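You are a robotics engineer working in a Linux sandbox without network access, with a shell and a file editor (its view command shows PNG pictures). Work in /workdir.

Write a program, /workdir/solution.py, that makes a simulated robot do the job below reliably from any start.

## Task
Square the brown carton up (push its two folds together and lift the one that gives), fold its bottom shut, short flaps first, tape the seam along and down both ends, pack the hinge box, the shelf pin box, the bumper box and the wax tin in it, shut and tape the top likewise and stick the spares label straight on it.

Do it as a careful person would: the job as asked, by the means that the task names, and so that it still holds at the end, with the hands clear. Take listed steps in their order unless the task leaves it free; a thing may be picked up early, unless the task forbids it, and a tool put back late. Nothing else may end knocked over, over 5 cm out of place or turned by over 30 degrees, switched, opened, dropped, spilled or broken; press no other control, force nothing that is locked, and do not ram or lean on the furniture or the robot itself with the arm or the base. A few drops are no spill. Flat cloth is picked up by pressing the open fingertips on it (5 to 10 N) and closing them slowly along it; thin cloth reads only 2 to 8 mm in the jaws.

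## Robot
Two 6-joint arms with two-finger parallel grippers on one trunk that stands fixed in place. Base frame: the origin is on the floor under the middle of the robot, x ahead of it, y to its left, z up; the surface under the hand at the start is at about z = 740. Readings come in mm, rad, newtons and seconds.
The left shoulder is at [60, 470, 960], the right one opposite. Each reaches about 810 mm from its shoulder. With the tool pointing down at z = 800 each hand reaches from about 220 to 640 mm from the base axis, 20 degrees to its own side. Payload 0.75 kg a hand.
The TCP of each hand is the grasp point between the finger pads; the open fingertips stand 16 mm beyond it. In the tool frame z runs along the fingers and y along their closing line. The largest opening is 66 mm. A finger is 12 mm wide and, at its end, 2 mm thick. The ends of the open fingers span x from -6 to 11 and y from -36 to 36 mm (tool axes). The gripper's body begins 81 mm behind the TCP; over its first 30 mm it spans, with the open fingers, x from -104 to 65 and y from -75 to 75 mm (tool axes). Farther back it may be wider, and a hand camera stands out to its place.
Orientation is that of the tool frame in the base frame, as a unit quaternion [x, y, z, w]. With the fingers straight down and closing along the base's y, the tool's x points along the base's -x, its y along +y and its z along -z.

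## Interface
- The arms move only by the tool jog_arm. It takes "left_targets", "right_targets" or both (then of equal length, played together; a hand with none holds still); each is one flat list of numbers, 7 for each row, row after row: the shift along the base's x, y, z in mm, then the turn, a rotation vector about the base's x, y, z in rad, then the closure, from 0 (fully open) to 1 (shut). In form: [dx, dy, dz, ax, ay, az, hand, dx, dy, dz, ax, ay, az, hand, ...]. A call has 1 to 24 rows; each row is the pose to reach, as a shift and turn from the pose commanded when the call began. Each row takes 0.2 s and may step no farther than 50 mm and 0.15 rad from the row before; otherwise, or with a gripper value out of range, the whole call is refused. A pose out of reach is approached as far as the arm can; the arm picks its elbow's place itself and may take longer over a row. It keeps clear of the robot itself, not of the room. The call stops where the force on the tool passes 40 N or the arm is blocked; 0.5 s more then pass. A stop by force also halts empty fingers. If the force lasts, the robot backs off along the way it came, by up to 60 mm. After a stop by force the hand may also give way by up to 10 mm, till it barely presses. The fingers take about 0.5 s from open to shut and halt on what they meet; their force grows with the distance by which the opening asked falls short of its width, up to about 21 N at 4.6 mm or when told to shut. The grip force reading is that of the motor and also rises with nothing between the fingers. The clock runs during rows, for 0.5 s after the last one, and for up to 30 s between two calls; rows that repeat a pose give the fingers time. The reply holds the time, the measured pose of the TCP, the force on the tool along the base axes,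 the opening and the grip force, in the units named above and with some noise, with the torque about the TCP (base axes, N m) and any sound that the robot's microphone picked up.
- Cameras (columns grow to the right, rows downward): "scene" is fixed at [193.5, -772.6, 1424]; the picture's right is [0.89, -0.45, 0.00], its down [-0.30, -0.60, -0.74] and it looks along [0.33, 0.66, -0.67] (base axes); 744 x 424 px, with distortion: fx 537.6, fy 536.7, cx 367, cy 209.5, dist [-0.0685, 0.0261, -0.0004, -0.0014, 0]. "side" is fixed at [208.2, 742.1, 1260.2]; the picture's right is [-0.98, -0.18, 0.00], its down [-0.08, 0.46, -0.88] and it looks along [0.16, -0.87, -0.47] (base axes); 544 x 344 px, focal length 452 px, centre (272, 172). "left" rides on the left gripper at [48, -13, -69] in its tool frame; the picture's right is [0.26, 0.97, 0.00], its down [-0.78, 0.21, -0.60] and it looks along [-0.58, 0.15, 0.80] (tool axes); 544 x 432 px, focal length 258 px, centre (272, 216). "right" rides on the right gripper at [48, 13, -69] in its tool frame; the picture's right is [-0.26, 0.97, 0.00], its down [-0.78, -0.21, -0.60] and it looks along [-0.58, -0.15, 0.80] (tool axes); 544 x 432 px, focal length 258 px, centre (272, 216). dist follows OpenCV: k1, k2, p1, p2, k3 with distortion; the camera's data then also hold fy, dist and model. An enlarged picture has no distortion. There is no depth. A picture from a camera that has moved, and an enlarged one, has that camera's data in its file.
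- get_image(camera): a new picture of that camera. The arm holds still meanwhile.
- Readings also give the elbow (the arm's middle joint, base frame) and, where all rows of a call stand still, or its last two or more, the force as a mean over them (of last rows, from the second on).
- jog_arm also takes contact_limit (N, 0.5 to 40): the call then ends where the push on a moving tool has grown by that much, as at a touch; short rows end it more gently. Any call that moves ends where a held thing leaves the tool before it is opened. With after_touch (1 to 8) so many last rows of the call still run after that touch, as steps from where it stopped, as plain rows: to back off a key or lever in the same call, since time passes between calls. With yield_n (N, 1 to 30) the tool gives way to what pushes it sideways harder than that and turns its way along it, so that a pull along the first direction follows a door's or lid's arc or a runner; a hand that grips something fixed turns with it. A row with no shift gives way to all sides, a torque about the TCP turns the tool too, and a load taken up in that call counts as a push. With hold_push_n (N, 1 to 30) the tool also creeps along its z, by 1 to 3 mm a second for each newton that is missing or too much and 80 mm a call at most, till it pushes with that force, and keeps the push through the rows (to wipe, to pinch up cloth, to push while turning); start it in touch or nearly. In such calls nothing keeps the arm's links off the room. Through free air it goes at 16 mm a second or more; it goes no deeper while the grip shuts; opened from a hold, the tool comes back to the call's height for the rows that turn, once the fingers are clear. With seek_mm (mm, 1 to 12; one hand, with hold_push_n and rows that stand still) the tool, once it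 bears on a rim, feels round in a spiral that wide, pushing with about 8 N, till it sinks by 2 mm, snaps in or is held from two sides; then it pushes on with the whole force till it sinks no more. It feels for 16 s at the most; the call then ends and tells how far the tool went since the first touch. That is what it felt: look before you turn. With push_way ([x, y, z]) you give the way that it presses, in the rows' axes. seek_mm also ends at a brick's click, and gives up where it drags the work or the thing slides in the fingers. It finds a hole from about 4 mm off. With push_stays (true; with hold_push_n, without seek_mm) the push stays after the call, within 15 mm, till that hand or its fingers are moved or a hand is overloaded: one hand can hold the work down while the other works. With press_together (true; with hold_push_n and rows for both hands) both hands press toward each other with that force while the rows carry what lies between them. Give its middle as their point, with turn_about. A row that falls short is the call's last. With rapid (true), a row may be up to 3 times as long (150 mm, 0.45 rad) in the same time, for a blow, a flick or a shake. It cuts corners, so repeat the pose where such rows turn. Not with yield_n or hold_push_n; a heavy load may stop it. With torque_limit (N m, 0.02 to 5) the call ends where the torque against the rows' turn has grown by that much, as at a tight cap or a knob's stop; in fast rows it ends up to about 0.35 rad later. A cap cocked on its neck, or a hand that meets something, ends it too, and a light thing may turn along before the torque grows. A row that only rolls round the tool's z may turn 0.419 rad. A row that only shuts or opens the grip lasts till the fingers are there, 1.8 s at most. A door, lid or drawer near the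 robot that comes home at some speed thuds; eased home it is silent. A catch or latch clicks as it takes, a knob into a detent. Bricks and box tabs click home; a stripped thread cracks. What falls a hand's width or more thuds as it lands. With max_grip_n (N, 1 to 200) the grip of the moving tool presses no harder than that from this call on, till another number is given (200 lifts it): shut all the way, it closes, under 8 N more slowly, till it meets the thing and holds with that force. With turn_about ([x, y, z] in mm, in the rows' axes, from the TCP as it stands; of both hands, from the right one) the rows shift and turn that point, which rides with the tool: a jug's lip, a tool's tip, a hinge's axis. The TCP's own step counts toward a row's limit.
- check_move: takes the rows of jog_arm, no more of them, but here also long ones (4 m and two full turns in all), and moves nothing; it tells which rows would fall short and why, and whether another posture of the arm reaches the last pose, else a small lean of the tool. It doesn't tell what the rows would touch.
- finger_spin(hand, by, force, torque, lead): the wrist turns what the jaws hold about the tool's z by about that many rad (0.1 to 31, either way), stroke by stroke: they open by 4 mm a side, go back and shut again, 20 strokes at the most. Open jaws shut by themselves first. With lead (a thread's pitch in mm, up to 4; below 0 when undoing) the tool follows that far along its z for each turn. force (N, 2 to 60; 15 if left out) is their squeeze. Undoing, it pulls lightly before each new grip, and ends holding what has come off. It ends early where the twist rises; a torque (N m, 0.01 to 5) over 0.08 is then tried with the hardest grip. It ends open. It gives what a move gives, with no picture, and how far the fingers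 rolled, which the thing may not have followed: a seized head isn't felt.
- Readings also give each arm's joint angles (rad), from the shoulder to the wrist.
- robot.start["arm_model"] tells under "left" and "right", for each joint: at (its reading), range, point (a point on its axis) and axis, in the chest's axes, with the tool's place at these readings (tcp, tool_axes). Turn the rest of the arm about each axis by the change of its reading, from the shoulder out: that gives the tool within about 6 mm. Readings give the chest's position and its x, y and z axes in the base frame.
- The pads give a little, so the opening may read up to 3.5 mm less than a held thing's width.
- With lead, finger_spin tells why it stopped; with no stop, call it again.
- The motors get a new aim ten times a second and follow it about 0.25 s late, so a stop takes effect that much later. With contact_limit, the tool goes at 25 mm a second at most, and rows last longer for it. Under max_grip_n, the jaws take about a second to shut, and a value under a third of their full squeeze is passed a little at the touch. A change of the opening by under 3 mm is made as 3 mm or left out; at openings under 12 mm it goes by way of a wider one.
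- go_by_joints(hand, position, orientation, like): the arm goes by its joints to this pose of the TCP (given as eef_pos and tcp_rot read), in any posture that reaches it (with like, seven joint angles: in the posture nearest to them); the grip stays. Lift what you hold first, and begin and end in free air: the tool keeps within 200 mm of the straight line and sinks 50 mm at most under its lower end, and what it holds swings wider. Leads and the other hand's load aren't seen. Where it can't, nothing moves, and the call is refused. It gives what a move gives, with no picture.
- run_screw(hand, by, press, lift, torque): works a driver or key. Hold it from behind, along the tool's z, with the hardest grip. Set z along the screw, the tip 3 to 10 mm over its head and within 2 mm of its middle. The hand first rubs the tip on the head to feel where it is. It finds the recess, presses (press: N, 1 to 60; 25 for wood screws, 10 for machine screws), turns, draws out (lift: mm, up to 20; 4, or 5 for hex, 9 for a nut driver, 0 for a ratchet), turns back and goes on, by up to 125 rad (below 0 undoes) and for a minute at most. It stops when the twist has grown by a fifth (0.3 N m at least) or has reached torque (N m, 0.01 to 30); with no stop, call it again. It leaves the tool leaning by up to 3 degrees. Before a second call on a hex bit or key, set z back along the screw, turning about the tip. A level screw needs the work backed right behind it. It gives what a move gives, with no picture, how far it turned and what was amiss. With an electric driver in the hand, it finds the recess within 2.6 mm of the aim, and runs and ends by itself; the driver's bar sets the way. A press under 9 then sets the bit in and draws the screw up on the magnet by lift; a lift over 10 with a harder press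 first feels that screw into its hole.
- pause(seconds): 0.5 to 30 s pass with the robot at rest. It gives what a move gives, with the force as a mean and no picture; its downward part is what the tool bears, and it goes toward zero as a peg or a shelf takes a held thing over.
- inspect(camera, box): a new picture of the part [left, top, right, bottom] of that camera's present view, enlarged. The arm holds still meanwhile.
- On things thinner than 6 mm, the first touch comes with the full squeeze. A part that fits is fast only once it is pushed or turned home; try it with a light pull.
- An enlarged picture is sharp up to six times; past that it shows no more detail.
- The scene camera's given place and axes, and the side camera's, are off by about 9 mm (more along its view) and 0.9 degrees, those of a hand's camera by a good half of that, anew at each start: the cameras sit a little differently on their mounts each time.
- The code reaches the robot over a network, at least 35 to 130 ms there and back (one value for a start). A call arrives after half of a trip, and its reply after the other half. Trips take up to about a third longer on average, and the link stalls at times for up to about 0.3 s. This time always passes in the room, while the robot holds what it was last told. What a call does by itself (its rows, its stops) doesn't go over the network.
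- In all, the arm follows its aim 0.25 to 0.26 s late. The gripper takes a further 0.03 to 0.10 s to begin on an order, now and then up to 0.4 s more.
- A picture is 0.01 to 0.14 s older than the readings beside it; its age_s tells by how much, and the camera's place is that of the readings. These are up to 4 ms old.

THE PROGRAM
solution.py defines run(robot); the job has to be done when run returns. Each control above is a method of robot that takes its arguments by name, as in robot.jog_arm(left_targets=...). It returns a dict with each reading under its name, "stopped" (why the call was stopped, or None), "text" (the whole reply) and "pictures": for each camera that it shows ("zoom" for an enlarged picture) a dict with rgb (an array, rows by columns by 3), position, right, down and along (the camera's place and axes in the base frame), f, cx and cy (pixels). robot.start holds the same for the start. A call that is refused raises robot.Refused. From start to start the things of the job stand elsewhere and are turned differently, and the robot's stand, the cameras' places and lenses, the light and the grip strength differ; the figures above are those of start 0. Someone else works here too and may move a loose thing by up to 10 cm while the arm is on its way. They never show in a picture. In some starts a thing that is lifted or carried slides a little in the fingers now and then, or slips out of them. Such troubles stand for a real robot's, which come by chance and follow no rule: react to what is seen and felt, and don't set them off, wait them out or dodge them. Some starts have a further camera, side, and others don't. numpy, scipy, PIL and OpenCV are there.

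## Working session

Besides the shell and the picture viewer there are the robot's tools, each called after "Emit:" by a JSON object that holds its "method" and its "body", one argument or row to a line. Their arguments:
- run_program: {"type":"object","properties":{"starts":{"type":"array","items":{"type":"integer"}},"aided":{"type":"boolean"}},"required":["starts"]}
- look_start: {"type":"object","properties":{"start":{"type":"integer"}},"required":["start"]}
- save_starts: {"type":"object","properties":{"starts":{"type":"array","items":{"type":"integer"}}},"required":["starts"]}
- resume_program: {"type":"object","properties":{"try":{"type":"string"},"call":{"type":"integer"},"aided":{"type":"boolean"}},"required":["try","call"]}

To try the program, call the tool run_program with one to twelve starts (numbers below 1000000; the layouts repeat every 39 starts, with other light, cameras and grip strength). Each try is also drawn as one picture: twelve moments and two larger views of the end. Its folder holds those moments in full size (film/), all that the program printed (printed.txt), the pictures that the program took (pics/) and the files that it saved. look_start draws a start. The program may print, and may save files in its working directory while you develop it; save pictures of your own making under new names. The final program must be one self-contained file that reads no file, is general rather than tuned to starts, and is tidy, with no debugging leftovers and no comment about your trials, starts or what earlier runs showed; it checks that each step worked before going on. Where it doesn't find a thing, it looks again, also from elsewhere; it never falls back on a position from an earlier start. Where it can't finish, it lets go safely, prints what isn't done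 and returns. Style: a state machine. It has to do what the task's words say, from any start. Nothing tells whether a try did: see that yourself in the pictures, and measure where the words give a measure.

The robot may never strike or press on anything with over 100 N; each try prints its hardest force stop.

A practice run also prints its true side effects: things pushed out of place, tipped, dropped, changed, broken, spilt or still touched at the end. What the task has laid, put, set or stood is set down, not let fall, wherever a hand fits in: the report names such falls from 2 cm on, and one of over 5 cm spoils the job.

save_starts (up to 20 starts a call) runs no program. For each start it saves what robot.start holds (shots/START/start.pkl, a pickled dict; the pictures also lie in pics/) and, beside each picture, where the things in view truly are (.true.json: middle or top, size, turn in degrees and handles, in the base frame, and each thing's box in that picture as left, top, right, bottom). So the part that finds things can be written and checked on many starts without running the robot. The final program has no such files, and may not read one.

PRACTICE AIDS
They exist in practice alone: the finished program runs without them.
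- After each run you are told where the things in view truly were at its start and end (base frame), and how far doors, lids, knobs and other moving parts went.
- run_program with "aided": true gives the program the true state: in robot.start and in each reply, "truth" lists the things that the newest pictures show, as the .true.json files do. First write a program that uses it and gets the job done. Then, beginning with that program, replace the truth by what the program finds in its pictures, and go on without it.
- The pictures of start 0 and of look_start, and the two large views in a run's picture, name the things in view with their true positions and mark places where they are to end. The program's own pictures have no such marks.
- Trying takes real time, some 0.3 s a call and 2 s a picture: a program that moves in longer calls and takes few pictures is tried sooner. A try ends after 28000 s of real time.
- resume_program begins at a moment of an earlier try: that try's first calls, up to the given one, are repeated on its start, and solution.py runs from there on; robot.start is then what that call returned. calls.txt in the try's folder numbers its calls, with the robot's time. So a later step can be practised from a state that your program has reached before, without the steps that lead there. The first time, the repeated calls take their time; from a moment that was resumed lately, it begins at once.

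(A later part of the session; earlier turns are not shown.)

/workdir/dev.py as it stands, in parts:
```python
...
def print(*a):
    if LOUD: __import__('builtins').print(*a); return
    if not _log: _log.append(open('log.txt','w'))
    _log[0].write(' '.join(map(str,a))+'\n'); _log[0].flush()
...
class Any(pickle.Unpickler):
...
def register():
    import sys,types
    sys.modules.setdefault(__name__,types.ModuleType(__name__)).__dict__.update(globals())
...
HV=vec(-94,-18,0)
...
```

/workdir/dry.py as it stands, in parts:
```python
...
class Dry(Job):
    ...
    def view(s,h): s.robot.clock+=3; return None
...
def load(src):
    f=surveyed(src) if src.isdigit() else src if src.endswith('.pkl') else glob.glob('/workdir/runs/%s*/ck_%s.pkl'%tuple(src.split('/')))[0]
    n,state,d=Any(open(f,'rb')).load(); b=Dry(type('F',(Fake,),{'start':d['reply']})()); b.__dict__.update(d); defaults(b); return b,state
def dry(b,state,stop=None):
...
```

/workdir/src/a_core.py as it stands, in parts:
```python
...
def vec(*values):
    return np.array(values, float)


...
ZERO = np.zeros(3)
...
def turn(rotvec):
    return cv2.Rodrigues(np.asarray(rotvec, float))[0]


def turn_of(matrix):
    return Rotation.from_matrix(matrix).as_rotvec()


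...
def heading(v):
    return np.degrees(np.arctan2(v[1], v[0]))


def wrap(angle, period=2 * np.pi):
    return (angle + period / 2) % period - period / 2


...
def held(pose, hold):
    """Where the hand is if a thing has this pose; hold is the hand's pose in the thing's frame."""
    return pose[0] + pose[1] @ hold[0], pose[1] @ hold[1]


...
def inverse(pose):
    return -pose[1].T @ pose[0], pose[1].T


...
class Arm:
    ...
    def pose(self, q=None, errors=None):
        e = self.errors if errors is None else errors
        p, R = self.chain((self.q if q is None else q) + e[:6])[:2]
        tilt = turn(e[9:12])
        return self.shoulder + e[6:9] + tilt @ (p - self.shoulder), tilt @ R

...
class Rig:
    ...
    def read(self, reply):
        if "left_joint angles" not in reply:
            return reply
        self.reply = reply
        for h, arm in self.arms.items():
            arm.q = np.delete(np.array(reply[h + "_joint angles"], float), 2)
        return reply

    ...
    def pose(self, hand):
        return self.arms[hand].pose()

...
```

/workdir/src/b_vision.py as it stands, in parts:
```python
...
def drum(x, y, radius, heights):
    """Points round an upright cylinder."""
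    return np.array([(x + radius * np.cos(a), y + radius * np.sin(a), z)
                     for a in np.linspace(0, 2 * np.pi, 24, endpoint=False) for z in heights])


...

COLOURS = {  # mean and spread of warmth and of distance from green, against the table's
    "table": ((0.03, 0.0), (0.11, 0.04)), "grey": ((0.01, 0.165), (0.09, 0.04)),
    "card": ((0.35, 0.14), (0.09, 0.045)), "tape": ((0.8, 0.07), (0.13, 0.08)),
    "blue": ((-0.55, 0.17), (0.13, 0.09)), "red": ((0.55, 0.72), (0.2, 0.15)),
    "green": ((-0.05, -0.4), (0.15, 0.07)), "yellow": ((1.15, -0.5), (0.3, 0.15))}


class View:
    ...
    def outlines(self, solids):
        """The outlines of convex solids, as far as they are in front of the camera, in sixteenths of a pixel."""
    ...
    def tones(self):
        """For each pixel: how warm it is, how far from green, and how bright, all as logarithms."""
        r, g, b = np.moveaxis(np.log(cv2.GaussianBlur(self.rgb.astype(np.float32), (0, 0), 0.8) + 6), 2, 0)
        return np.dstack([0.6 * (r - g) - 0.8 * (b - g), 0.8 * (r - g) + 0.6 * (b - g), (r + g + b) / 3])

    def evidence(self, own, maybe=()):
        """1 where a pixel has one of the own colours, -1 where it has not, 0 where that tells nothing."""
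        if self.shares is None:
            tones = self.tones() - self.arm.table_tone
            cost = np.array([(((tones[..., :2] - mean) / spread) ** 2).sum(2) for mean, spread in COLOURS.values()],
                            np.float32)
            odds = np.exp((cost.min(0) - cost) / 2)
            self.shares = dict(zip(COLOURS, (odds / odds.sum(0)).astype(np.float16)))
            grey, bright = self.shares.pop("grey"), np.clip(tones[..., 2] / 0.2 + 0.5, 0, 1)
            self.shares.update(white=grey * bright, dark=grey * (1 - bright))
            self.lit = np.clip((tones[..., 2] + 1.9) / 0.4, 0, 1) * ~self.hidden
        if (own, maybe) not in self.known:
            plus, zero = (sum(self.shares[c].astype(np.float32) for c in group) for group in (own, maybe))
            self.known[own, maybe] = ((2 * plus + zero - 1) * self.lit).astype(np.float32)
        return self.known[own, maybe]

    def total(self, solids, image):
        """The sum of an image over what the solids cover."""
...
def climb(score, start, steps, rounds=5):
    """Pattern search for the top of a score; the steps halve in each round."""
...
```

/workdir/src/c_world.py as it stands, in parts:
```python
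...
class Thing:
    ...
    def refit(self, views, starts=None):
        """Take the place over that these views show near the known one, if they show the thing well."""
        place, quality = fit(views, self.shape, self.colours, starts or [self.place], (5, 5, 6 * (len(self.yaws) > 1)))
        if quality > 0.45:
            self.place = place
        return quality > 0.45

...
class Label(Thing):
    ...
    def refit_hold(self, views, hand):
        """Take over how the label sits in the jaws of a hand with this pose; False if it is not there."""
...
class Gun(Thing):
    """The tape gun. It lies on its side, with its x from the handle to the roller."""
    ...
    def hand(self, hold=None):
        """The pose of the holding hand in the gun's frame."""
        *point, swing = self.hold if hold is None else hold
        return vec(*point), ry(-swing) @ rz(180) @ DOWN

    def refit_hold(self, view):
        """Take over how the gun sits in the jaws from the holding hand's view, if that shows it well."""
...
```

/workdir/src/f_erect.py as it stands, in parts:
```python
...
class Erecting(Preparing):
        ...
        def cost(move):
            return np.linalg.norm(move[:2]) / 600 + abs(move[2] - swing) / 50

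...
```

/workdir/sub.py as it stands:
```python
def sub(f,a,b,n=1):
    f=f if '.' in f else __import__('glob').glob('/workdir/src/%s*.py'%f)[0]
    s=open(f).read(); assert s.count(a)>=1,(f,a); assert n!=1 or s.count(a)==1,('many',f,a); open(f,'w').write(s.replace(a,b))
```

View /workdir/v/a.png

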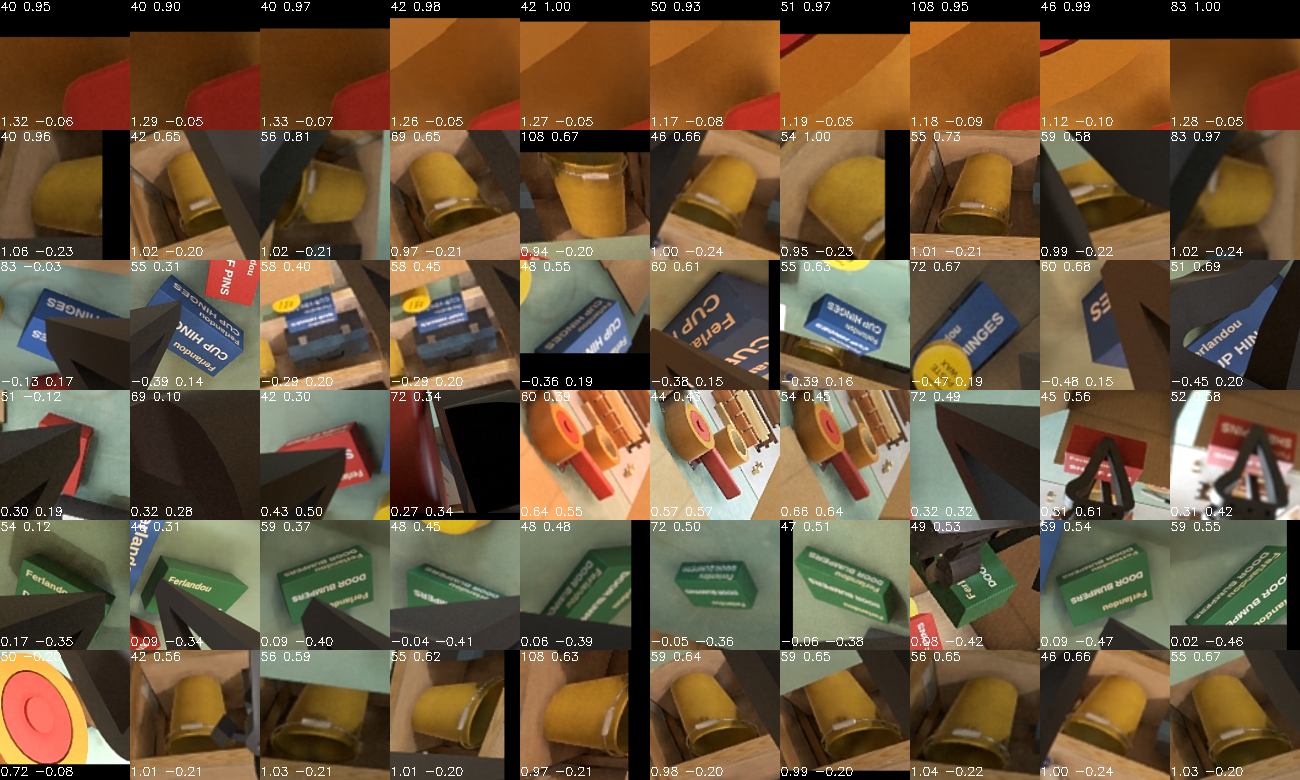

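```bash
cd /workdir && python3 - <<'EOF'
exec(open('sub.py').read())
sub('b_','''COLOURS = {  # mean and spread of warmth and of distance from green, against the table's
    "table": ((0.03, 0.0), (0.11, 0.04)), "grey": ((0.01, 0.165), (0.09, 0.04)),
    "card": ((0.35, 0.14), (0.09, 0.045)), "tape": ((0.8, 0.07), (0.13, 0.08)),
    "blue": ((-0.55, 0.17), (0.13, 0.09)), "red": ((0.55, 0.72), (0.2, 0.15)),
    "green": ((-0.05, -0.4), (0.15, 0.07)), "yellow": ((1.15, -0.5), (0.3, 0.15))}
''','''SHADES = (  # colour, and the mean and spread of warmth and of distance from green, against the table's
    ("table", (0.03, 0.0), (0.11, 0.04)), ("grey", (0.01, 0.165), (0.09, 0.04)), ("card", (0.35, 0.14), (0.09, 0.045)),
    ("tape", (0.8, 0.07), (0.13, 0.08)), ("tape", (1.22, -0.02), (0.15, 0.07)),
    ("yellow", (1.15, -0.5), (0.3, 0.15)), ("yellow", (0.55, -0.17), (0.13, 0.06)),
    ("blue", (-0.55, 0.17), (0.13, 0.09)), ("red", (0.55, 0.72), (0.2, 0.15)), ("green", (-0.02, -0.4), (0.15, 0.08)))
''')
sub('b_','''            cost = np.array([(((tones[..., :2] - mean) / spread) ** 2).sum(2) for mean, spread in COLOURS.values()],
                            np.float32)
            odds = np.exp((cost.min(0) - cost) / 2)
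            self.shares = dict(zip(COLOURS, (odds / odds.sum(0)).astype(np.float16)))
''','''            cost = np.array([(((tones[..., :2] - mean) / spread) ** 2).sum(2) for _, mean, spread in SHADES], np.float32)
            odds, self.shares = np.exp((cost.min(0) - cost) / 2), {}
            for (colour, *_), share in zip(SHADES, (odds / odds.sum(0)).astype(np.float16)):
                self.shares[colour] = self.shares.get(colour, 0) + share
''')
sub('c_','''        if quality > 0.45:
            self.place = place
        return quality > 0.45''','''        if quality > 0.35:
            self.place = place
        return quality > 0.35''')
EOF
cat > t10.py <<'EOF'
import sys; A=sys.argv[1:]; sys.argv=['x']; exec(open('/workdir/dry.py').read())
from scipy.optimize import least_squares
register()
def true_hold(v,t,hold):
    g=Gun(); hand=v.arm.pose(v.q); c=vec(*t['centre']); h=vec(*t['handles'][0])-c
    p0,R0=held(hand,inverse(g.hand(hold)))
    def res(r):
        R=turn(r)@R0
        return [*(R@HV-h),(np.degrees(np.arccos(R[2,2]))-t['tilt'])*1.5,1.5*wrap(heading(R[:,0])-t['yaw'],360)*np.hypot(*R[:2,0]),*(r*2)]
    R=turn(least_squares(res,ZERO).x)@R0
    return c-R@vec(0,0,29),R
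def err(v,T,hold):
    p,R=held(v.arm.pose(v.q),inverse(Gun().hand(hold)))
    return np.r_[np.degrees(turn_of(T[1].T@R)),(p+R@Gun.ROLLER-T[0]-T[1]@Gun.ROLLER)@T[1]]
def data():
    for d in sorted(glob.glob('runs/11[67]_start*')):
        F=sorted(glob.glob(d+'/gun_*.pkl'),key=lambda f:int(f.split('_')[-1][:-4])); out=[]
        for f in F:
            v,t,hold=Any(open(f,'rb')).load(); T=true_hold(v,t,hold)
            if abs(T[1][1,0])>.9 and T[0][2]<900: v.shares,v.known=None,{}; out.append((f,v,T,hold))
        yield d,out
if __name__=='solution' and not A:
  E0=[];E1=[]
  for d,out in data():
    e0=[];e1=[]
    for f,v,T,hold in out:
        g=Gun(); g.hold=Gun.HOLD; g.refit_hold(v); e0.append(err(v,T,hold)); e1.append(err(v,T,g.hold))
    print(d[5:],np.array(e0)[:,1],np.array(e1)[:,1],np.mean(e0,0),np.mean(e1,0)); E0+=e0;E1+=e1
  for E in (E0,E1): print(np.mean(E,0),np.std(E,0))
EOF
time python3 t10.py
```

```text
Traceback (most recent call last):
  File "/workdir/t10.py", line 28, in <module>
    print(d[5:],np.array(e0)[:,1],np.array(e1)[:,1],np.mean(e0,0),np.mean(e1,0)); E0+=e0;E1+=e1
                ~~~~~~~~~~~~^^^^^
IndexError: too many indices for array: array is 1-dimensional, but 2 were indexed

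real	0m0.668s
user	0m0.648s
sys	0m0.146s
```

```bash
cd /workdir && sed -i 's/if abs(T\[1\]\[1,0\])>.9 and T\[0\]\[2\]<900:/if abs(T[1][1,0])>.8:/; s/^    print(d\[5:\],np.array(e0)/    if e0: print(d[5:],np.array(e0)/' t10.py && time python3 t10.py
```

```text
nan nan
nan nan
numpy/_core/fromnumeric.py:3860: RuntimeWarning: Mean of empty slice.
  return _methods._mean(a, axis=axis, dtype=dtype,
numpy/_core/_methods.py:144: RuntimeWarning: invalid value encountered in scalar divide
  ret = ret.dtype.type(ret / rcount)
numpy/_core/_methods.py:222: RuntimeWarning: Degrees of freedom <= 0 for slice
  ret = _var(a, axis=axis, dtype=dtype, out=out, ddof=ddof,
numpy/_core/_methods.py:180: RuntimeWarning: invalid value encountered in divide
  arrmean = um.true_divide(arrmean, div, out=arrmean,
numpy/_core/_methods.py:214: RuntimeWarning: invalid value encountered in scalar divide
  ret = ret.dtype.type(ret / rcount)

real	0m3.421s
user	0m1.262s
sys	0m1.893s
```

```bash
cd /workdir && cat > t11.py <<'EOF'
A=['x']; exec(open('t10.py').read().replace("A=sys.argv[1:]","A=['x']"))
for f in sorted(glob.glob('runs/117_start60/gun_*.pkl'))[:6]:
    v,t,hold=Any(open(f,'rb')).load(); T=true_hold(v,t,hold); print(f,t,hold,T[0],T[1].round(2).tolist(),err(v,T,hold))
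EOF
python3 t11.py
```

```text
runs/117_start60/gun_188.pkl {'name': 'red tape gun', 'centre': [543.0, -535.0, 932.0], 'size': [307.0, 125.0, 58.0], 'yaw': 14.0, 'tilt': 48, 'foot_top_z': [797.0, 1067.0], 'handles': [[487.0, -567.0, 1002.0]]} [-57.6 -17.6  18.1  49. ] [ 522.4 -541.4  912.6] [[0.65, -0.27, 0.71], [0.16, 0.96, 0.22], [-0.74, -0.03, 0.67]] [ 3.5  1.2  0.1 -0.6 -2.3 -6.5]
runs/117_start60/gun_191.pkl {'name': 'red tape gun', 'centre': [349.0, -511.0, 1027.0], 'size': [307.0, 125.0, 58.0], 'yaw': 93.0, 'tilt': 89, 'foot_top_z': [875.0, 1180.0], 'handles': [[353.0, -565.0, 1105.0]]} [-59.6 -17.4  18.1  51.6] [ 378.  -509.9 1026.5] [[-0.04, 0.01, -1.0], [0.71, -0.7, -0.04], [-0.7, -0.71, 0.02]] [  0.1   2.6   0.1  -0.4   0.3 -11. ]
runs/117_start60/gun_214.pkl {'name': 'red tape gun', 'centre': [344.0, -346.0, 1080.0], 'size': [307.0, 125.0, 58.0], 'yaw': 101.0, 'tilt': 88, 'foot_top_z': [915.0, 1245.0], 'handles': [[348.0, -353.0, 1175.0]]} [-59.2 -17.8  17.6  50.4] [ 372.9 -344.2 1079. ] [[-0.05, 0.05, -1.0], [0.26, -0.96, -0.06], [-0.96, -0.26, 0.04]] [ 1.4  1.2 -0.  -0.6  1.9 -8.3]
runs/117_start60/gun_227.pkl {'name': 'red tape gun', 'centre': [346.0, -437.0, 1155.0], 'size': [307.0, 125.0, 58.0], 'yaw': 95.0, 'tilt': 89, 'foot_top_z': [990.0, 1320.0], 'handles': [[348.0, -445.0, 1249.0]]} [-59.2 -17.8  17.4  50.2] [ 375.  -436.3 1154.5] [[-0.02, 0.02, -1.0], [0.27, -0.96, -0.02], [-0.96, -0.27, 0.02]] [-0.1  1.1  0.4 -0.2  2.4 -6.1]
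runs/117_start60/gun_229.pkl {'name': 'red tape gun', 'centre': [539.0, -538.0, 946.0], 'size': [307.0, 125.0, 58.0], 'yaw': 14.0, 'tilt': 49, 'foot_top_z': [811.0, 1081.0], 'handles': [[483.0, -569.0, 1017.0]]} [-58.2 -17.4  18.4  49.2] [ 517.7 -543.1  927. ] [[0.64, -0.23, 0.73], [0.15, 0.97, 0.18], [-0.75, -0.0, 0.66]] [-0.3  1.   0.1 -0.3 -2.5 -2.5]
runs/117_start60/gun_260.pkl {'name': 'red tape gun', 'centre': [549.0, -535.0, 934.0], 'size': [307.0, 125.0, 58.0], 'yaw': 14.0, 'tilt': 47, 'foot_top_z': [801.0, 1066.0], 'handles': [[491.0, -567.0, 1002.0]]} [-59.  -17.8  17.   47.5] [ 528.3 -539.4  914.2] [[0.66, -0.22, 0.72], [0.16, 0.98, 0.15], [-0.73, 0.01, 0.68]] [ 0.1  0.7 -0.3 -0.8 -3.1 -2.1]
```

```bash
cd /workdir && sed -i 's/if abs(T\[1\]\[1,0\])>.8:/if T[1][2,2]<.3:/' t10.py && time python3 t10.py | cut -c1-230
```

```text
116_start40 [3.9 3.  4.5 1.  1.2 1.5 0.4 2.3 3.3 2.6 1.3 2.7 2.8 1.3 4.4] [1.4 3.1 4.5 2.5 3.8 3.8 7.4 2.4 5.4 7.3 1.5 8.  9.2 1.6 8.7] [  1.1   2.4   0.2   0.3   1.2 -12.8] [  1.1   4.7   0.2  -0.4   1.3 -19.7]
116_start42 [2.7 1.  6.6 0.4 1.6 1.8 1.5 1.4 0.8 3.5 3.1 3.8 1.  1.6 1.8] [ 2.6  0.7  3.6  2.1  2.5  2.8  1.4  0.5  2.  -3.4  2.2  3.7  1.3  1.6  2.1] [ 2.   2.2  0.  -1.1  0.3 -8.7] [ 2.   1.7  0.  -0.8  0.4 -7.6]
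116_start44 [-0.3  0.4  0.6  0.8 -0.2  0.4] [-0.8 -0.6  0.2  1.8  0.8  3.9] [ 0.5  0.3  0.4 -3.3  2.3 -5.5] [ 0.5  0.9  0.4 -4.1  2.1 -6.8]
116_start45 [-1.4 -0.3 -0.3 -1.2 -0.1  0.4] [ 0.2 -0.7 -0.3 -0.5 -0.1  1.6] [ 0.1 -0.5  1.   1.   0.7 -3. ] [ 0.1  0.   1.   0.4  0.3 -3.7]
116_start47 [ 0.7  0.   9.  -0.   0.8 14.8  0.8  3.9  0.6  0.1  1.9 -0.  -0.3  0.6] [ 0.   2.3  7.5  0.2  0.6 10.8  0.2  4.6  0.6  0.3  1.6  0.6 -0.2  0.8] [  3.5   2.3   1.1  -2.4   0.9 -11.1] [  3.5   2.2   1.1  -2.2   0.7 -10.5
116_start49 [-0.9  1.8  3.7  1.6  1.   2.6] [5.1 1.3 5.8 3.6 4.8 6.9] [ 0.6  1.6  0.6  0.4  2.5 -6.4] [  0.6   4.6   0.6  -0.8   2.1 -14.7]
116_start50 [-0.8 -0.7  0.9 -1.6 -0.1  0.5 -0.4 -1.   0.8 -0.5 -1.   0.1] [-0.5  2.9  0.2  0.7  0.9  2.1 -0.4 -0.9  2.4  1.3  0.5  2. ] [ 0.9 -0.3  0.6 -2.2  4.9  1.4] [ 0.8  0.9  0.6 -3.5  4.2 -0.9]
116_start51 [-2.1 -1.1 -0.8 -1.7 -0.1  0.2 -0.8 -1.8  1.6 -0.9 -0.8  0.2] [-1.9  0.2 -0.  -0.2  0.2 -0.6 -1.  -1.   2.4 -0.9 -0.3  0.2] [ 0.4 -0.7  0.2 -1.3 -1.1 -1.8] [ 0.4 -0.3  0.2 -1.6 -1.2 -2.5]
116_start52 [-0.1  3.3  2.3  0.4  3.4  2.1] [1.8 7.1 5.4 2.3 4.2 1.9] [ 0.6  1.9  0.3 -2.7 -0.9 -9.7] [  0.6   3.8   0.3  -3.1  -1.1 -15.4]
116_start56 [-0.6  2.5  0.9  0.8  2.4  6.   5.2  0.2  1.5 -0.6  4.1  0.5 -0.5  2.8] [ 0.7  4.7  2.4 -9.5  2.1  4.9  0.8 -0.8  3.5 -0.2  1.7 -0.7  0.4  4.5] [ 2.9  1.8  0.3 -1.6  0.2 -8.1] [ 2.9  1.   0.2 -2.  -0.4 -5.1]
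116_start69 [2.1 1.7 3.3 1.1 1.9 3.5 2.1 1.9 3.1 0.6 0.8 2.2] [2.1 1.9 4.1 1.2 1.2 6.5 3.1 1.9 4.7 5.3 1.9 5.7] [  1.    2.    0.5   0.1   2.5 -17.7] [  1.    3.3   0.6  -0.2   2.5 -21.5]
116_start72 [ 1.1  0.4  2.2  0.2  0.1  1.1  0.8  1.   2.1 -0.7  1.4  0.4] [0.6 0.5 1.8 1.2 0.1 2.1 0.7 0.8 1.1 2.1 0.3 0.8] [ 0.   0.8  0.6  0.7  1.6 -5.8] [ 0.   1.   0.6  0.9  1.6 -6.4]
117_start108 [ 0.3 -0.2  1.4  1.2  0.5  1.1  0.3  0.2  1.8] [ 1.1 -0.2  2.1  1.4  1.1  0.9 -0.2  1.6  2.6] [  0.4   0.7   0.2  -0.3   0.8 -12.3] [  0.4   1.2   0.2  -0.3   0.9 -13.6]
117_start46 [-1.9  0.8  0.1 -0.3  2.8  1.3 -0.5 -0.5  1.7 -1.2 -1.4  0.1] [ 0.1  1.3 -0.1 -1.2  1.4  0.6 -0.2 -0.   3.2 -0.7 -2.1  2.1] [ 0.1  0.1  0.5 -0.7  0.8 -3.2] [ 0.1  0.4  0.5 -1.4  0.3 -3.1]
117_start48 [-0.9  1.   0.5 -0.8  1.   1.1 -0.1 -0.9  0.6 -0.9  0.3  0. ] [-0.7  0.3  1.2 -0.8  0.5  0.9 -0.5  0.1  1.1  0.3 -0.7 -1. ] [ 0.4  0.1  0.3 -2.1 -1.8 -6. ] [ 0.4  0.1  0.3 -2.1 -1.8 -5.9]
117_start53 [ 0.4 -0.1  1.9 -0.7 -0.9  1.1  1.1 -0.3 -0.1  0.5  0.7  0.5] [ 0.4 -0.6  1.4 -0.7 -0.1  2.6  2.3 -0.6  1.4  0.5 -0.3  0.8] [ 1.   0.3  0.2 -3.1  1.5 -3.2] [ 1.   0.6  0.3 -2.9  1.7 -4.3]
117_start54 [-0.7  1.6  1.2 -1.   4.2  0.9 -1.3  0.4  5.2  0.7  1.3  3.8] [ 0.3  2.4  1.  -1.8  4.4  1.3 -1.3  0.   3.8  0.1  0.7  2.7] [ 0.4  1.4  0.4 -1.2 -1.5 -6.9] [ 0.4  1.1  0.4 -1.  -1.4 -6.4]
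117_start55 [-0.9 -0.5  0.4 -1.5 -0.3  1.7 -0.8 -0.7  3.  -0.9 -0.4  3.1] [-0.1 -0.8  0.4 -1.1 -0.3  1.  -0.8 -0.7  3.5 -1.4 -1.4  1.8] [ 0.5  0.2  0.5 -0.5 -1.6 -9.3] [ 0.5  0.   0.5 -0.5 -1.6 -8.8]
117_start58 [1.3 0.4 1.3 0.4 0.7 1.4] [1.3 0.8 1.6 1.2 0.3 2.3] [ 0.7  0.9  0.6  0.   1.  -4.8] [ 0.7  1.3  0.6 -0.2  0.9 -5.7]
117_start59 [ 0.4  0.9  2.6  2.4  1.3  1.6 -0.2  7.9  1.3  0.9  1.7  6.8  1.4  2.3  5.2] [3.2 5.5 2.1 4.7 1.2 4.  1.5 2.9 1.8 0.9 2.4 5.6 1.1 1.1 8.7] [  1.8   2.4   0.4  -0.4  -2.8 -15.5] [  1.8   3.1   0.4  -0.2  -2.7 -18. ]
117_start60 [2.6 1.2 1.1 0.5 1.5 3.6 2.7 1.7 1.5 2.9] [1.4 1.4 1.8 3.3 1.9 3.1 1.2 2.4 1.3 2. ] [ 0.8  1.9  0.4 -0.4  2.2 -9.7] [ 0.8  2.   0.4 -0.9  2.  -9.3]
117_start83 [0.7 2.6 3.  1.  1.6 4.7] [9.3 5.7 6.7 5.5 1.6 6.4] [  0.    2.3   0.5  -0.1   3.5 -15. ] [  0.    5.9   0.5  -0.5   3.3 -26.3]
117_start84 [ 1.2  1.4  2.3  3.7  2.1  3.1  1.3 -0.1  1.   2.   5.9  1.   1.   5.3] [7.2 1.6 6.4 4.2 2.5 4.5 5.8 2.4 7.3 0.8 9.  8.3 8.8 8.5] [  0.3   2.2   0.5   1.9   0.6 -12.2] [  0.2   5.5   0.5   1.1   0.5 -22. ]
[ 1.   1.2  0.4 -0.8  0.6 -8.4] [1.6 1.9 0.7 1.7 2.8 7.3]
[  1.    1.9   0.4  -1.1   0.5 -10.3] [1.6 2.6 0.7 1.8 2.8 9.4]
real	1m7.830s
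user	1m6.682s
sys	0m0.608s
```

```bash
cd /workdir && cat > t11.py <<'EOF'
A=['x']; exec(open('t10.py').read().replace("A=sys.argv[1:]","A=['x']"))
ims=[]
for f in ['117_start83/gun_193','117_start84/gun_276','117_start60/gun_322','116_start49/gun_197','117_start48/gun_157','116_start40/gun_204']:
    v,t,hold=Any(open('runs/'+f+'.pkl','rb')).load(); T=true_hold(v,t,hold); v.shares,v.known=None,{}
    g=Gun(); g.hold=Gun.HOLD; g.refit_hold(v); im=v.rgb.copy()
    for h,c in ((hold,(0,255,0)),(g.hold,(0,0,255))):
        p,R=held(v.arm.pose(v.q),inverse(g.hand(h)))
        for o in v.outlines([p+P@R.T for P in (Gun.HANDLE,drum(*Gun.ROLL,54,(5,53)))]): cv2.polylines(im,[o],True,c,1,shift=4)
    print(f,hold,g.hold,err(v,T,hold)); ims.append(im[...,::-1])
cv2.imwrite('v/a.png',np.vstack([np.hstack(ims[:3]),np.hstack(ims[3:])]))
EOF
python3 t11.py
```

```text
117_start83/gun_193 [-59.6 -17.7  19.1  50. ] [-61.  -17.8  17.   58.6] [ -0.    0.7   1.   -1.2   4.6 -10.2]
117_start84/gun_276 [-61.  -17.6  17.   52.5] [-61.4 -17.8  17.   53. ] [  0.1   3.7   0.5   2.4   0.4 -17.6]
117_start60/gun_322 [-60.9 -17.6  19.5  53.5] [-58.  -16.6  17.   53. ] [  0.3   3.6   1.1   0.4   3.7 -15.2]
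116_start49/gun_197 [-60.4 -17.1  19.2  49. ] [-60.4 -17.6  18.   55. ] [ 1.4 -0.9  0.8 -1.   2.2  2.8]
117_start48/gun_157 [-58.8 -17.2  18.5  49.2] [-58.5 -17.2  18.1  49.5] [ 0.1 -0.9 -0.1 -1.3 -2.8 -4.1]
116_start40/gun_204 [-59.5 -17.8  17.5  52.8] [-58.8 -17.6  17.8  50.2] [  1.7   3.9   0.2   0.1   1.1 -17.9]
```

View /workdir/v/a.png

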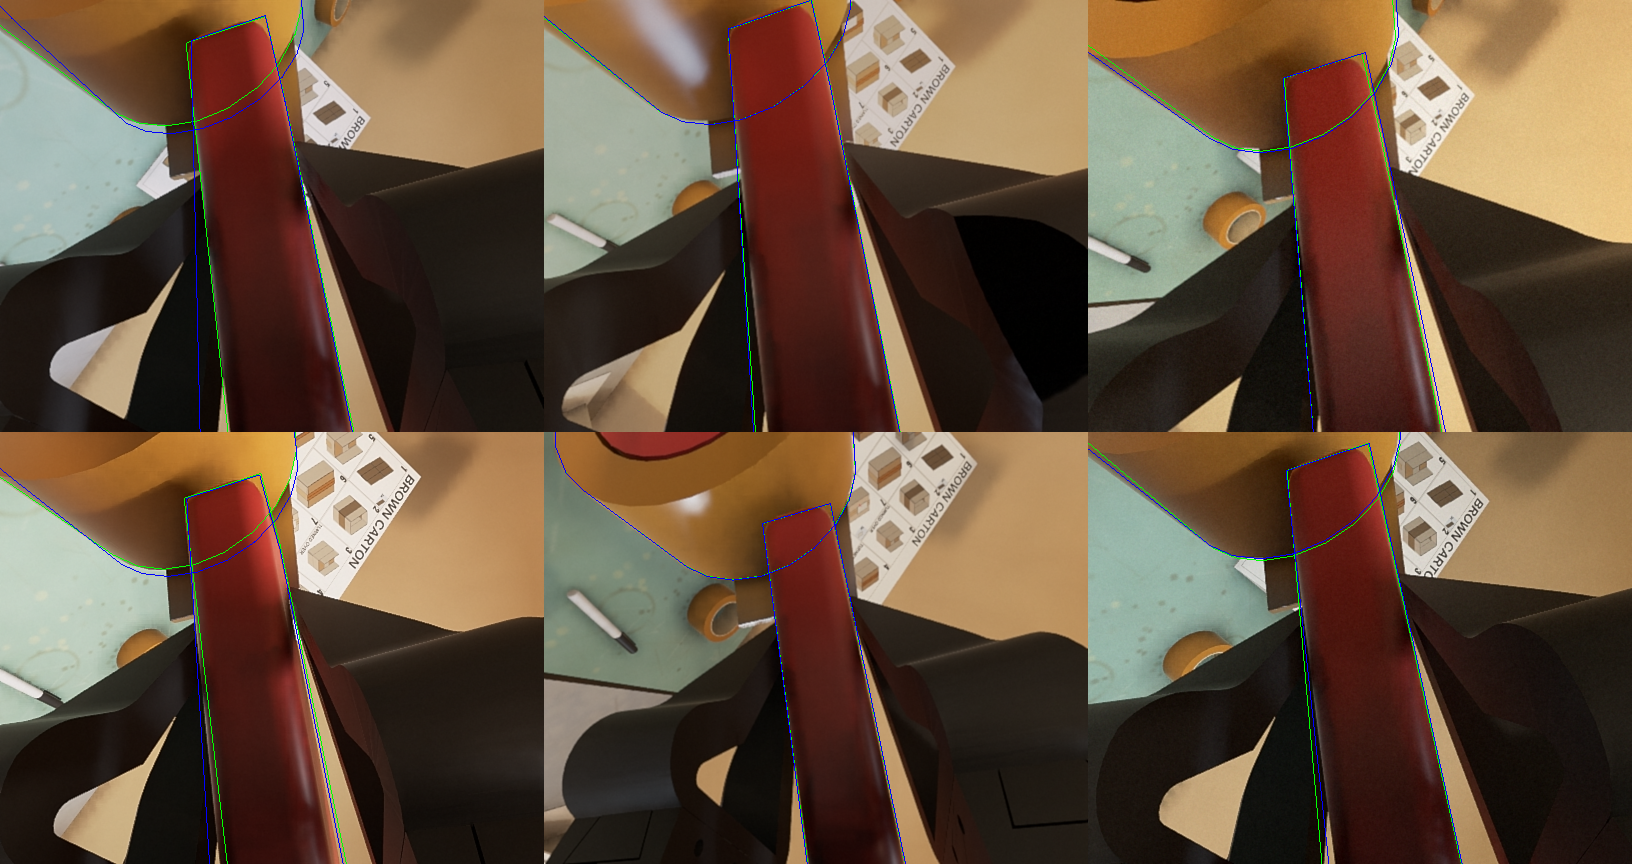

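```bash
cd /workdir && cat > t11.py <<'EOF'
A=['x']; exec(open('t10.py').read().replace("A=sys.argv[1:]","A=['x']"))
for d,out in data():
    if not out: continue
    S=np.array([(hold[3]-err(v,T,hold)[1],*((v.arm.pose(v.q)[0]-T[0])@T[1]),err(v,T,hold)[0]) for f,v,T,hold in out])
    print(d[5:],S[:,0].round().astype(int).tolist(),np.median(S[:,1:],0),'roll',S[:,4].round().astype(int).tolist() if S[:,4].max()>3 else '')
EOF
python3 t11.py
```

```text
116_start40 [49, 49, 52, 49, 51, 50, 50, 51, 51, 50, 50, 51, 51, 50, 50] [-59.7 -17.2  15.9   0.7] roll 
116_start42 [47, 47, 47, 48, 47, 47, 48, 47, 47, 47, 47, 47, 48, 48, 48] [-60.8 -17.7  16.2   1.7] roll [4, 4, 2, 1, 2, 3, 2, 3, 1, 5, 1, 1, 0, 0, 2]
116_start44 [50, 49, 49, 52, 54, 54] [-65.5 -15.8  12.3   0.4] roll 
116_start45 [51, 50, 49, 49, 46, 46] [-59.6 -19.6  14.6  -0. ] roll 
116_start47 [46, 46, 43, 46, 46, 43, 47, 46, 47, 45, 44, 49, 48, 48] [-58.6 -20.7  11.6   3.6] roll [8, 5, 5, 7, 6, 5, 3, 4, 4, 2, 2, -1, 0, -1]
116_start49 [50, 50, 50, 50, 50, 50] [-61.7 -17.3  19.6   0.8] roll 
116_start50 [54, 53, 53, 53, 52, 52, 50, 51, 50, 50, 51, 50] [-67.1 -14.1  20.9   1.1] roll 
116_start51 [49, 49, 49, 49, 48, 48, 49, 49, 49, 50, 50, 49] [-60.9 -18.8  14.7   0.3] roll 
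116_start52 [51, 51, 51, 49, 48, 48] [-62.5 -19.   15.4   0.4] roll 
116_start56 [50, 50, 50, 47, 46, 46, 52, 49, 48, 49, 49, 48, 48, 47] [-61.5 -18.5  18.2   1.7] roll [2, 0, 0, 9, 8, 1, 1, 1, 2, 3, 1, 6, 4, 3]
116_start69 [48, 48, 48, 49, 48, 48, 48, 45, 45, 50, 50, 49] [-61.6 -18.1   8.5   1. ] roll 
116_start72 [48, 47, 48, 49, 48, 48, 48, 48, 48, 49, 49, 49] [-59.1 -17.6  14.    0.2] roll 
117_start108 [49, 49, 49, 48, 48, 48, 49, 47, 47] [-61.1 -17.9   8.6   0.4] roll 
117_start46 [50, 49, 49, 50, 49, 49, 50, 49, 49, 51, 51, 51] [-60.7 -18.8  16.2   0. ] roll 
117_start48 [50, 48, 48, 50, 48, 48, 50, 49, 48, 50, 50, 50] [-60.  -19.8  11.3   0.4] roll 
117_start53 [48, 48, 48, 50, 48, 47, 47, 46, 46, 48, 48, 48] [-61.9 -16.4  14.3   1.1] roll 
117_start54 [49, 49, 49, 50, 49, 48, 50, 49, 49, 49, 49, 49] [-60.4 -19.7  15.7   0.5] roll 
117_start55 [48, 48, 48, 48, 47, 46, 49, 49, 48, 48, 48, 47] [-60.  -21.2   7.9   0.5] roll 
117_start58 [48, 48, 48, 49, 49, 49] [-59.5 -18.2  15.3   0.5] roll 
117_start59 [50, 50, 49, 50, 50, 50, 47, 44, 34, 48, 48, 47, 48, 48, 48] [-58.5 -21.7  11.    0.7] roll [0, -1, 0, 0, 0, 0, 8, 1, 3, 5, 1, 2, 6, 3, 0]
117_start60 [49, 49, 49, 47, 48, 50, 50, 50, 49, 49] [-61.  -16.8  15.6   0.6] roll 
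117_start83 [49, 49, 49, 49, 49, 49] [-62.  -16.3  11.8   0.1] roll 
117_start84 [50, 50, 50, 49, 49, 49, 50, 50, 50, 49, 49, 52, 51, 51] [-58.8 -18.9  14.    0.5] roll 
```

```bash
cd /workdir && cat > t11.py <<'EOF'
A=['x']; exec(open('t10.py').read().replace("A=sys.argv[1:]","A=['x']"))
def refit(g,view,k,kz,prior,w):
    handle, both = view.evidence(("red",), ("dark",)), view.evidence(("red", "tape"), ("dark", "card"))
    roll = drum(*g.ROLL, 54, (5, 53)); hand=view.arm.pose(view.q)
    def shape(hold):
        p, R = held(hand, inverse(g.hand(hold)))
        return [p + points @ R.T for points in (g.HANDLE, roll)]
    def score(hold):
        return view.total(shape(hold)[:1], handle) + w*view.total(shape(hold), both) - np.abs(hold-prior)@(0,0,kz,k)
    starts = [vec(*g.hold[:3], swing) for swing in (g.hold[3], 20, 40, 60)]
    return climb(score, max(starts, key=score), (4, 1, 4, 4), 5)[0]
S=[(0,0,0),(100,0,1),(200,0,1),(400,0,1),(200,100,1),(400,200,1),(200,0,0)]
E={s:[] for s in S}; E['const']=[]; odd=[]
for d,out in data():
    for f,v,T,hold in out[::2]+[o for o in out[1::2] if abs(o[3][3]-err(o[1],o[2],o[3])[1]-49)>3.5]:
        tr=hold[3]-err(v,T,hold)[1]
        for s in S:
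            g=Gun(); g.hold=Gun.HOLD; E[s].append(err(v,T,refit(g,v,s[0],s[1],Gun.HOLD,s[2])))
        E['const'].append(err(v,T,Gun.HOLD)); odd.append(abs(tr-49)>3.5)
        if odd[-1]: print(f[5:],'%.0f'%tr,np.array([E[s][-1][1] for s in S]))
odd=np.array(odd)
for s,e in E.items(): e=np.array(e)[~odd]; print(s,e.mean(0),e.std(0),np.percentile(e[:,1],(2,98)))
EOF
time python3 t11.py
```

```text
116_start44/gun_279.pkl 54 [ 9.8 -0.5 -3.2 -5.2 -2.2 -5.2 -5.2]
116_start44/gun_292.pkl 54 [ 7.6  0.6 -1.1 -5.1  0.4 -5.1 -5.1]
116_start47/gun_235.pkl 43 [-12.5   5.5   5.5   5.5   5.5   5.5   5.5]
116_start47/gun_680.pkl 44 [-4.6  5.4  5.4  5.4  5.4  5.4  5.4]
116_start47/gun_334.pkl 43 [-9.2  5.8  5.8  5.8  5.8  5.8  5.8]
116_start47/gun_668.pkl 45 [-5.9  1.8  3.6  3.6  3.6  3.6  3.6]
116_start50/gun_154.pkl 54 [ 1. -2. -5. -5. -3. -5. -5.]
116_start50/gun_184.pkl 53 [ 7.5 -0.5 -1.5 -3.5 -0.5 -3.5 -3.5]
116_start50/gun_162.pkl 53 [ 6.9  0.9 -4.1 -4.1 -2.4 -4.1 -4.1]
116_start50/gun_243.pkl 53 [ 1.4 -0.6 -3.6 -3.6 -3.6 -3.6 -3.6]
116_start69/gun_654.pkl 45 [-1.3  4.2  4.2  4.2  4.2  4.2  4.2]
116_start69/gun_642.pkl 45 [4. 4. 4. 4. 4. 4. 4.]
117_start59/gun_654.pkl 34 [11.8 14.3 14.6 14.6 14.6 14.6 14.6]
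117_start59/gun_593.pkl 44 [2.4 5.4 5.4 5.4 5.4 5.4 5.4]
(0, 0, 0) [  0.9   4.2   0.4  -0.3   0.7 -18.4] [ 1.6  3.9  0.6  1.8  2.6 12.7] [-3.8 11.4]
(100, 0, 1) [ 0.9  0.4  0.4 -1.   0.3 -5.6] [1.6 1.2 0.6 1.6 2.4 5.5] [-1.7  3. ]
(200, 0, 1) [ 0.9  0.2  0.4 -1.   0.3 -4.8] [1.6 1.3 0.6 1.6 2.4 5.6] [-2.3  2.7]
(400, 0, 1) [ 0.9  0.2  0.4 -1.   0.3 -4.8] [1.6 1.3 0.6 1.6 2.4 5.7] [-2.8  2.7]
(200, 100, 1) [ 0.9  0.2  0.4 -1.2  0.2 -4.7] [1.6 1.2 0.6 1.6 2.5 5.9] [-2.1  2.7]
(400, 200, 1) [ 0.9  0.2  0.4 -1.5  0.1 -4.2] [1.6 1.3 0.6 1.9 2.4 6.7] [-2.8  2.7]
(200, 0, 0) [ 0.9  0.2  0.4 -0.3  0.5 -5.2] [1.6 1.3 0.6 1.9 2.4 6.3] [-2.8  2.7]
const [ 0.9  0.2  0.4 -2.4  0.9 -4.1] [1.6 1.3 0.6 2.1 2.5 7.2] [-2.8  2.7]
real	0m57.557s
user	0m56.509s
sys	0m0.809s
```

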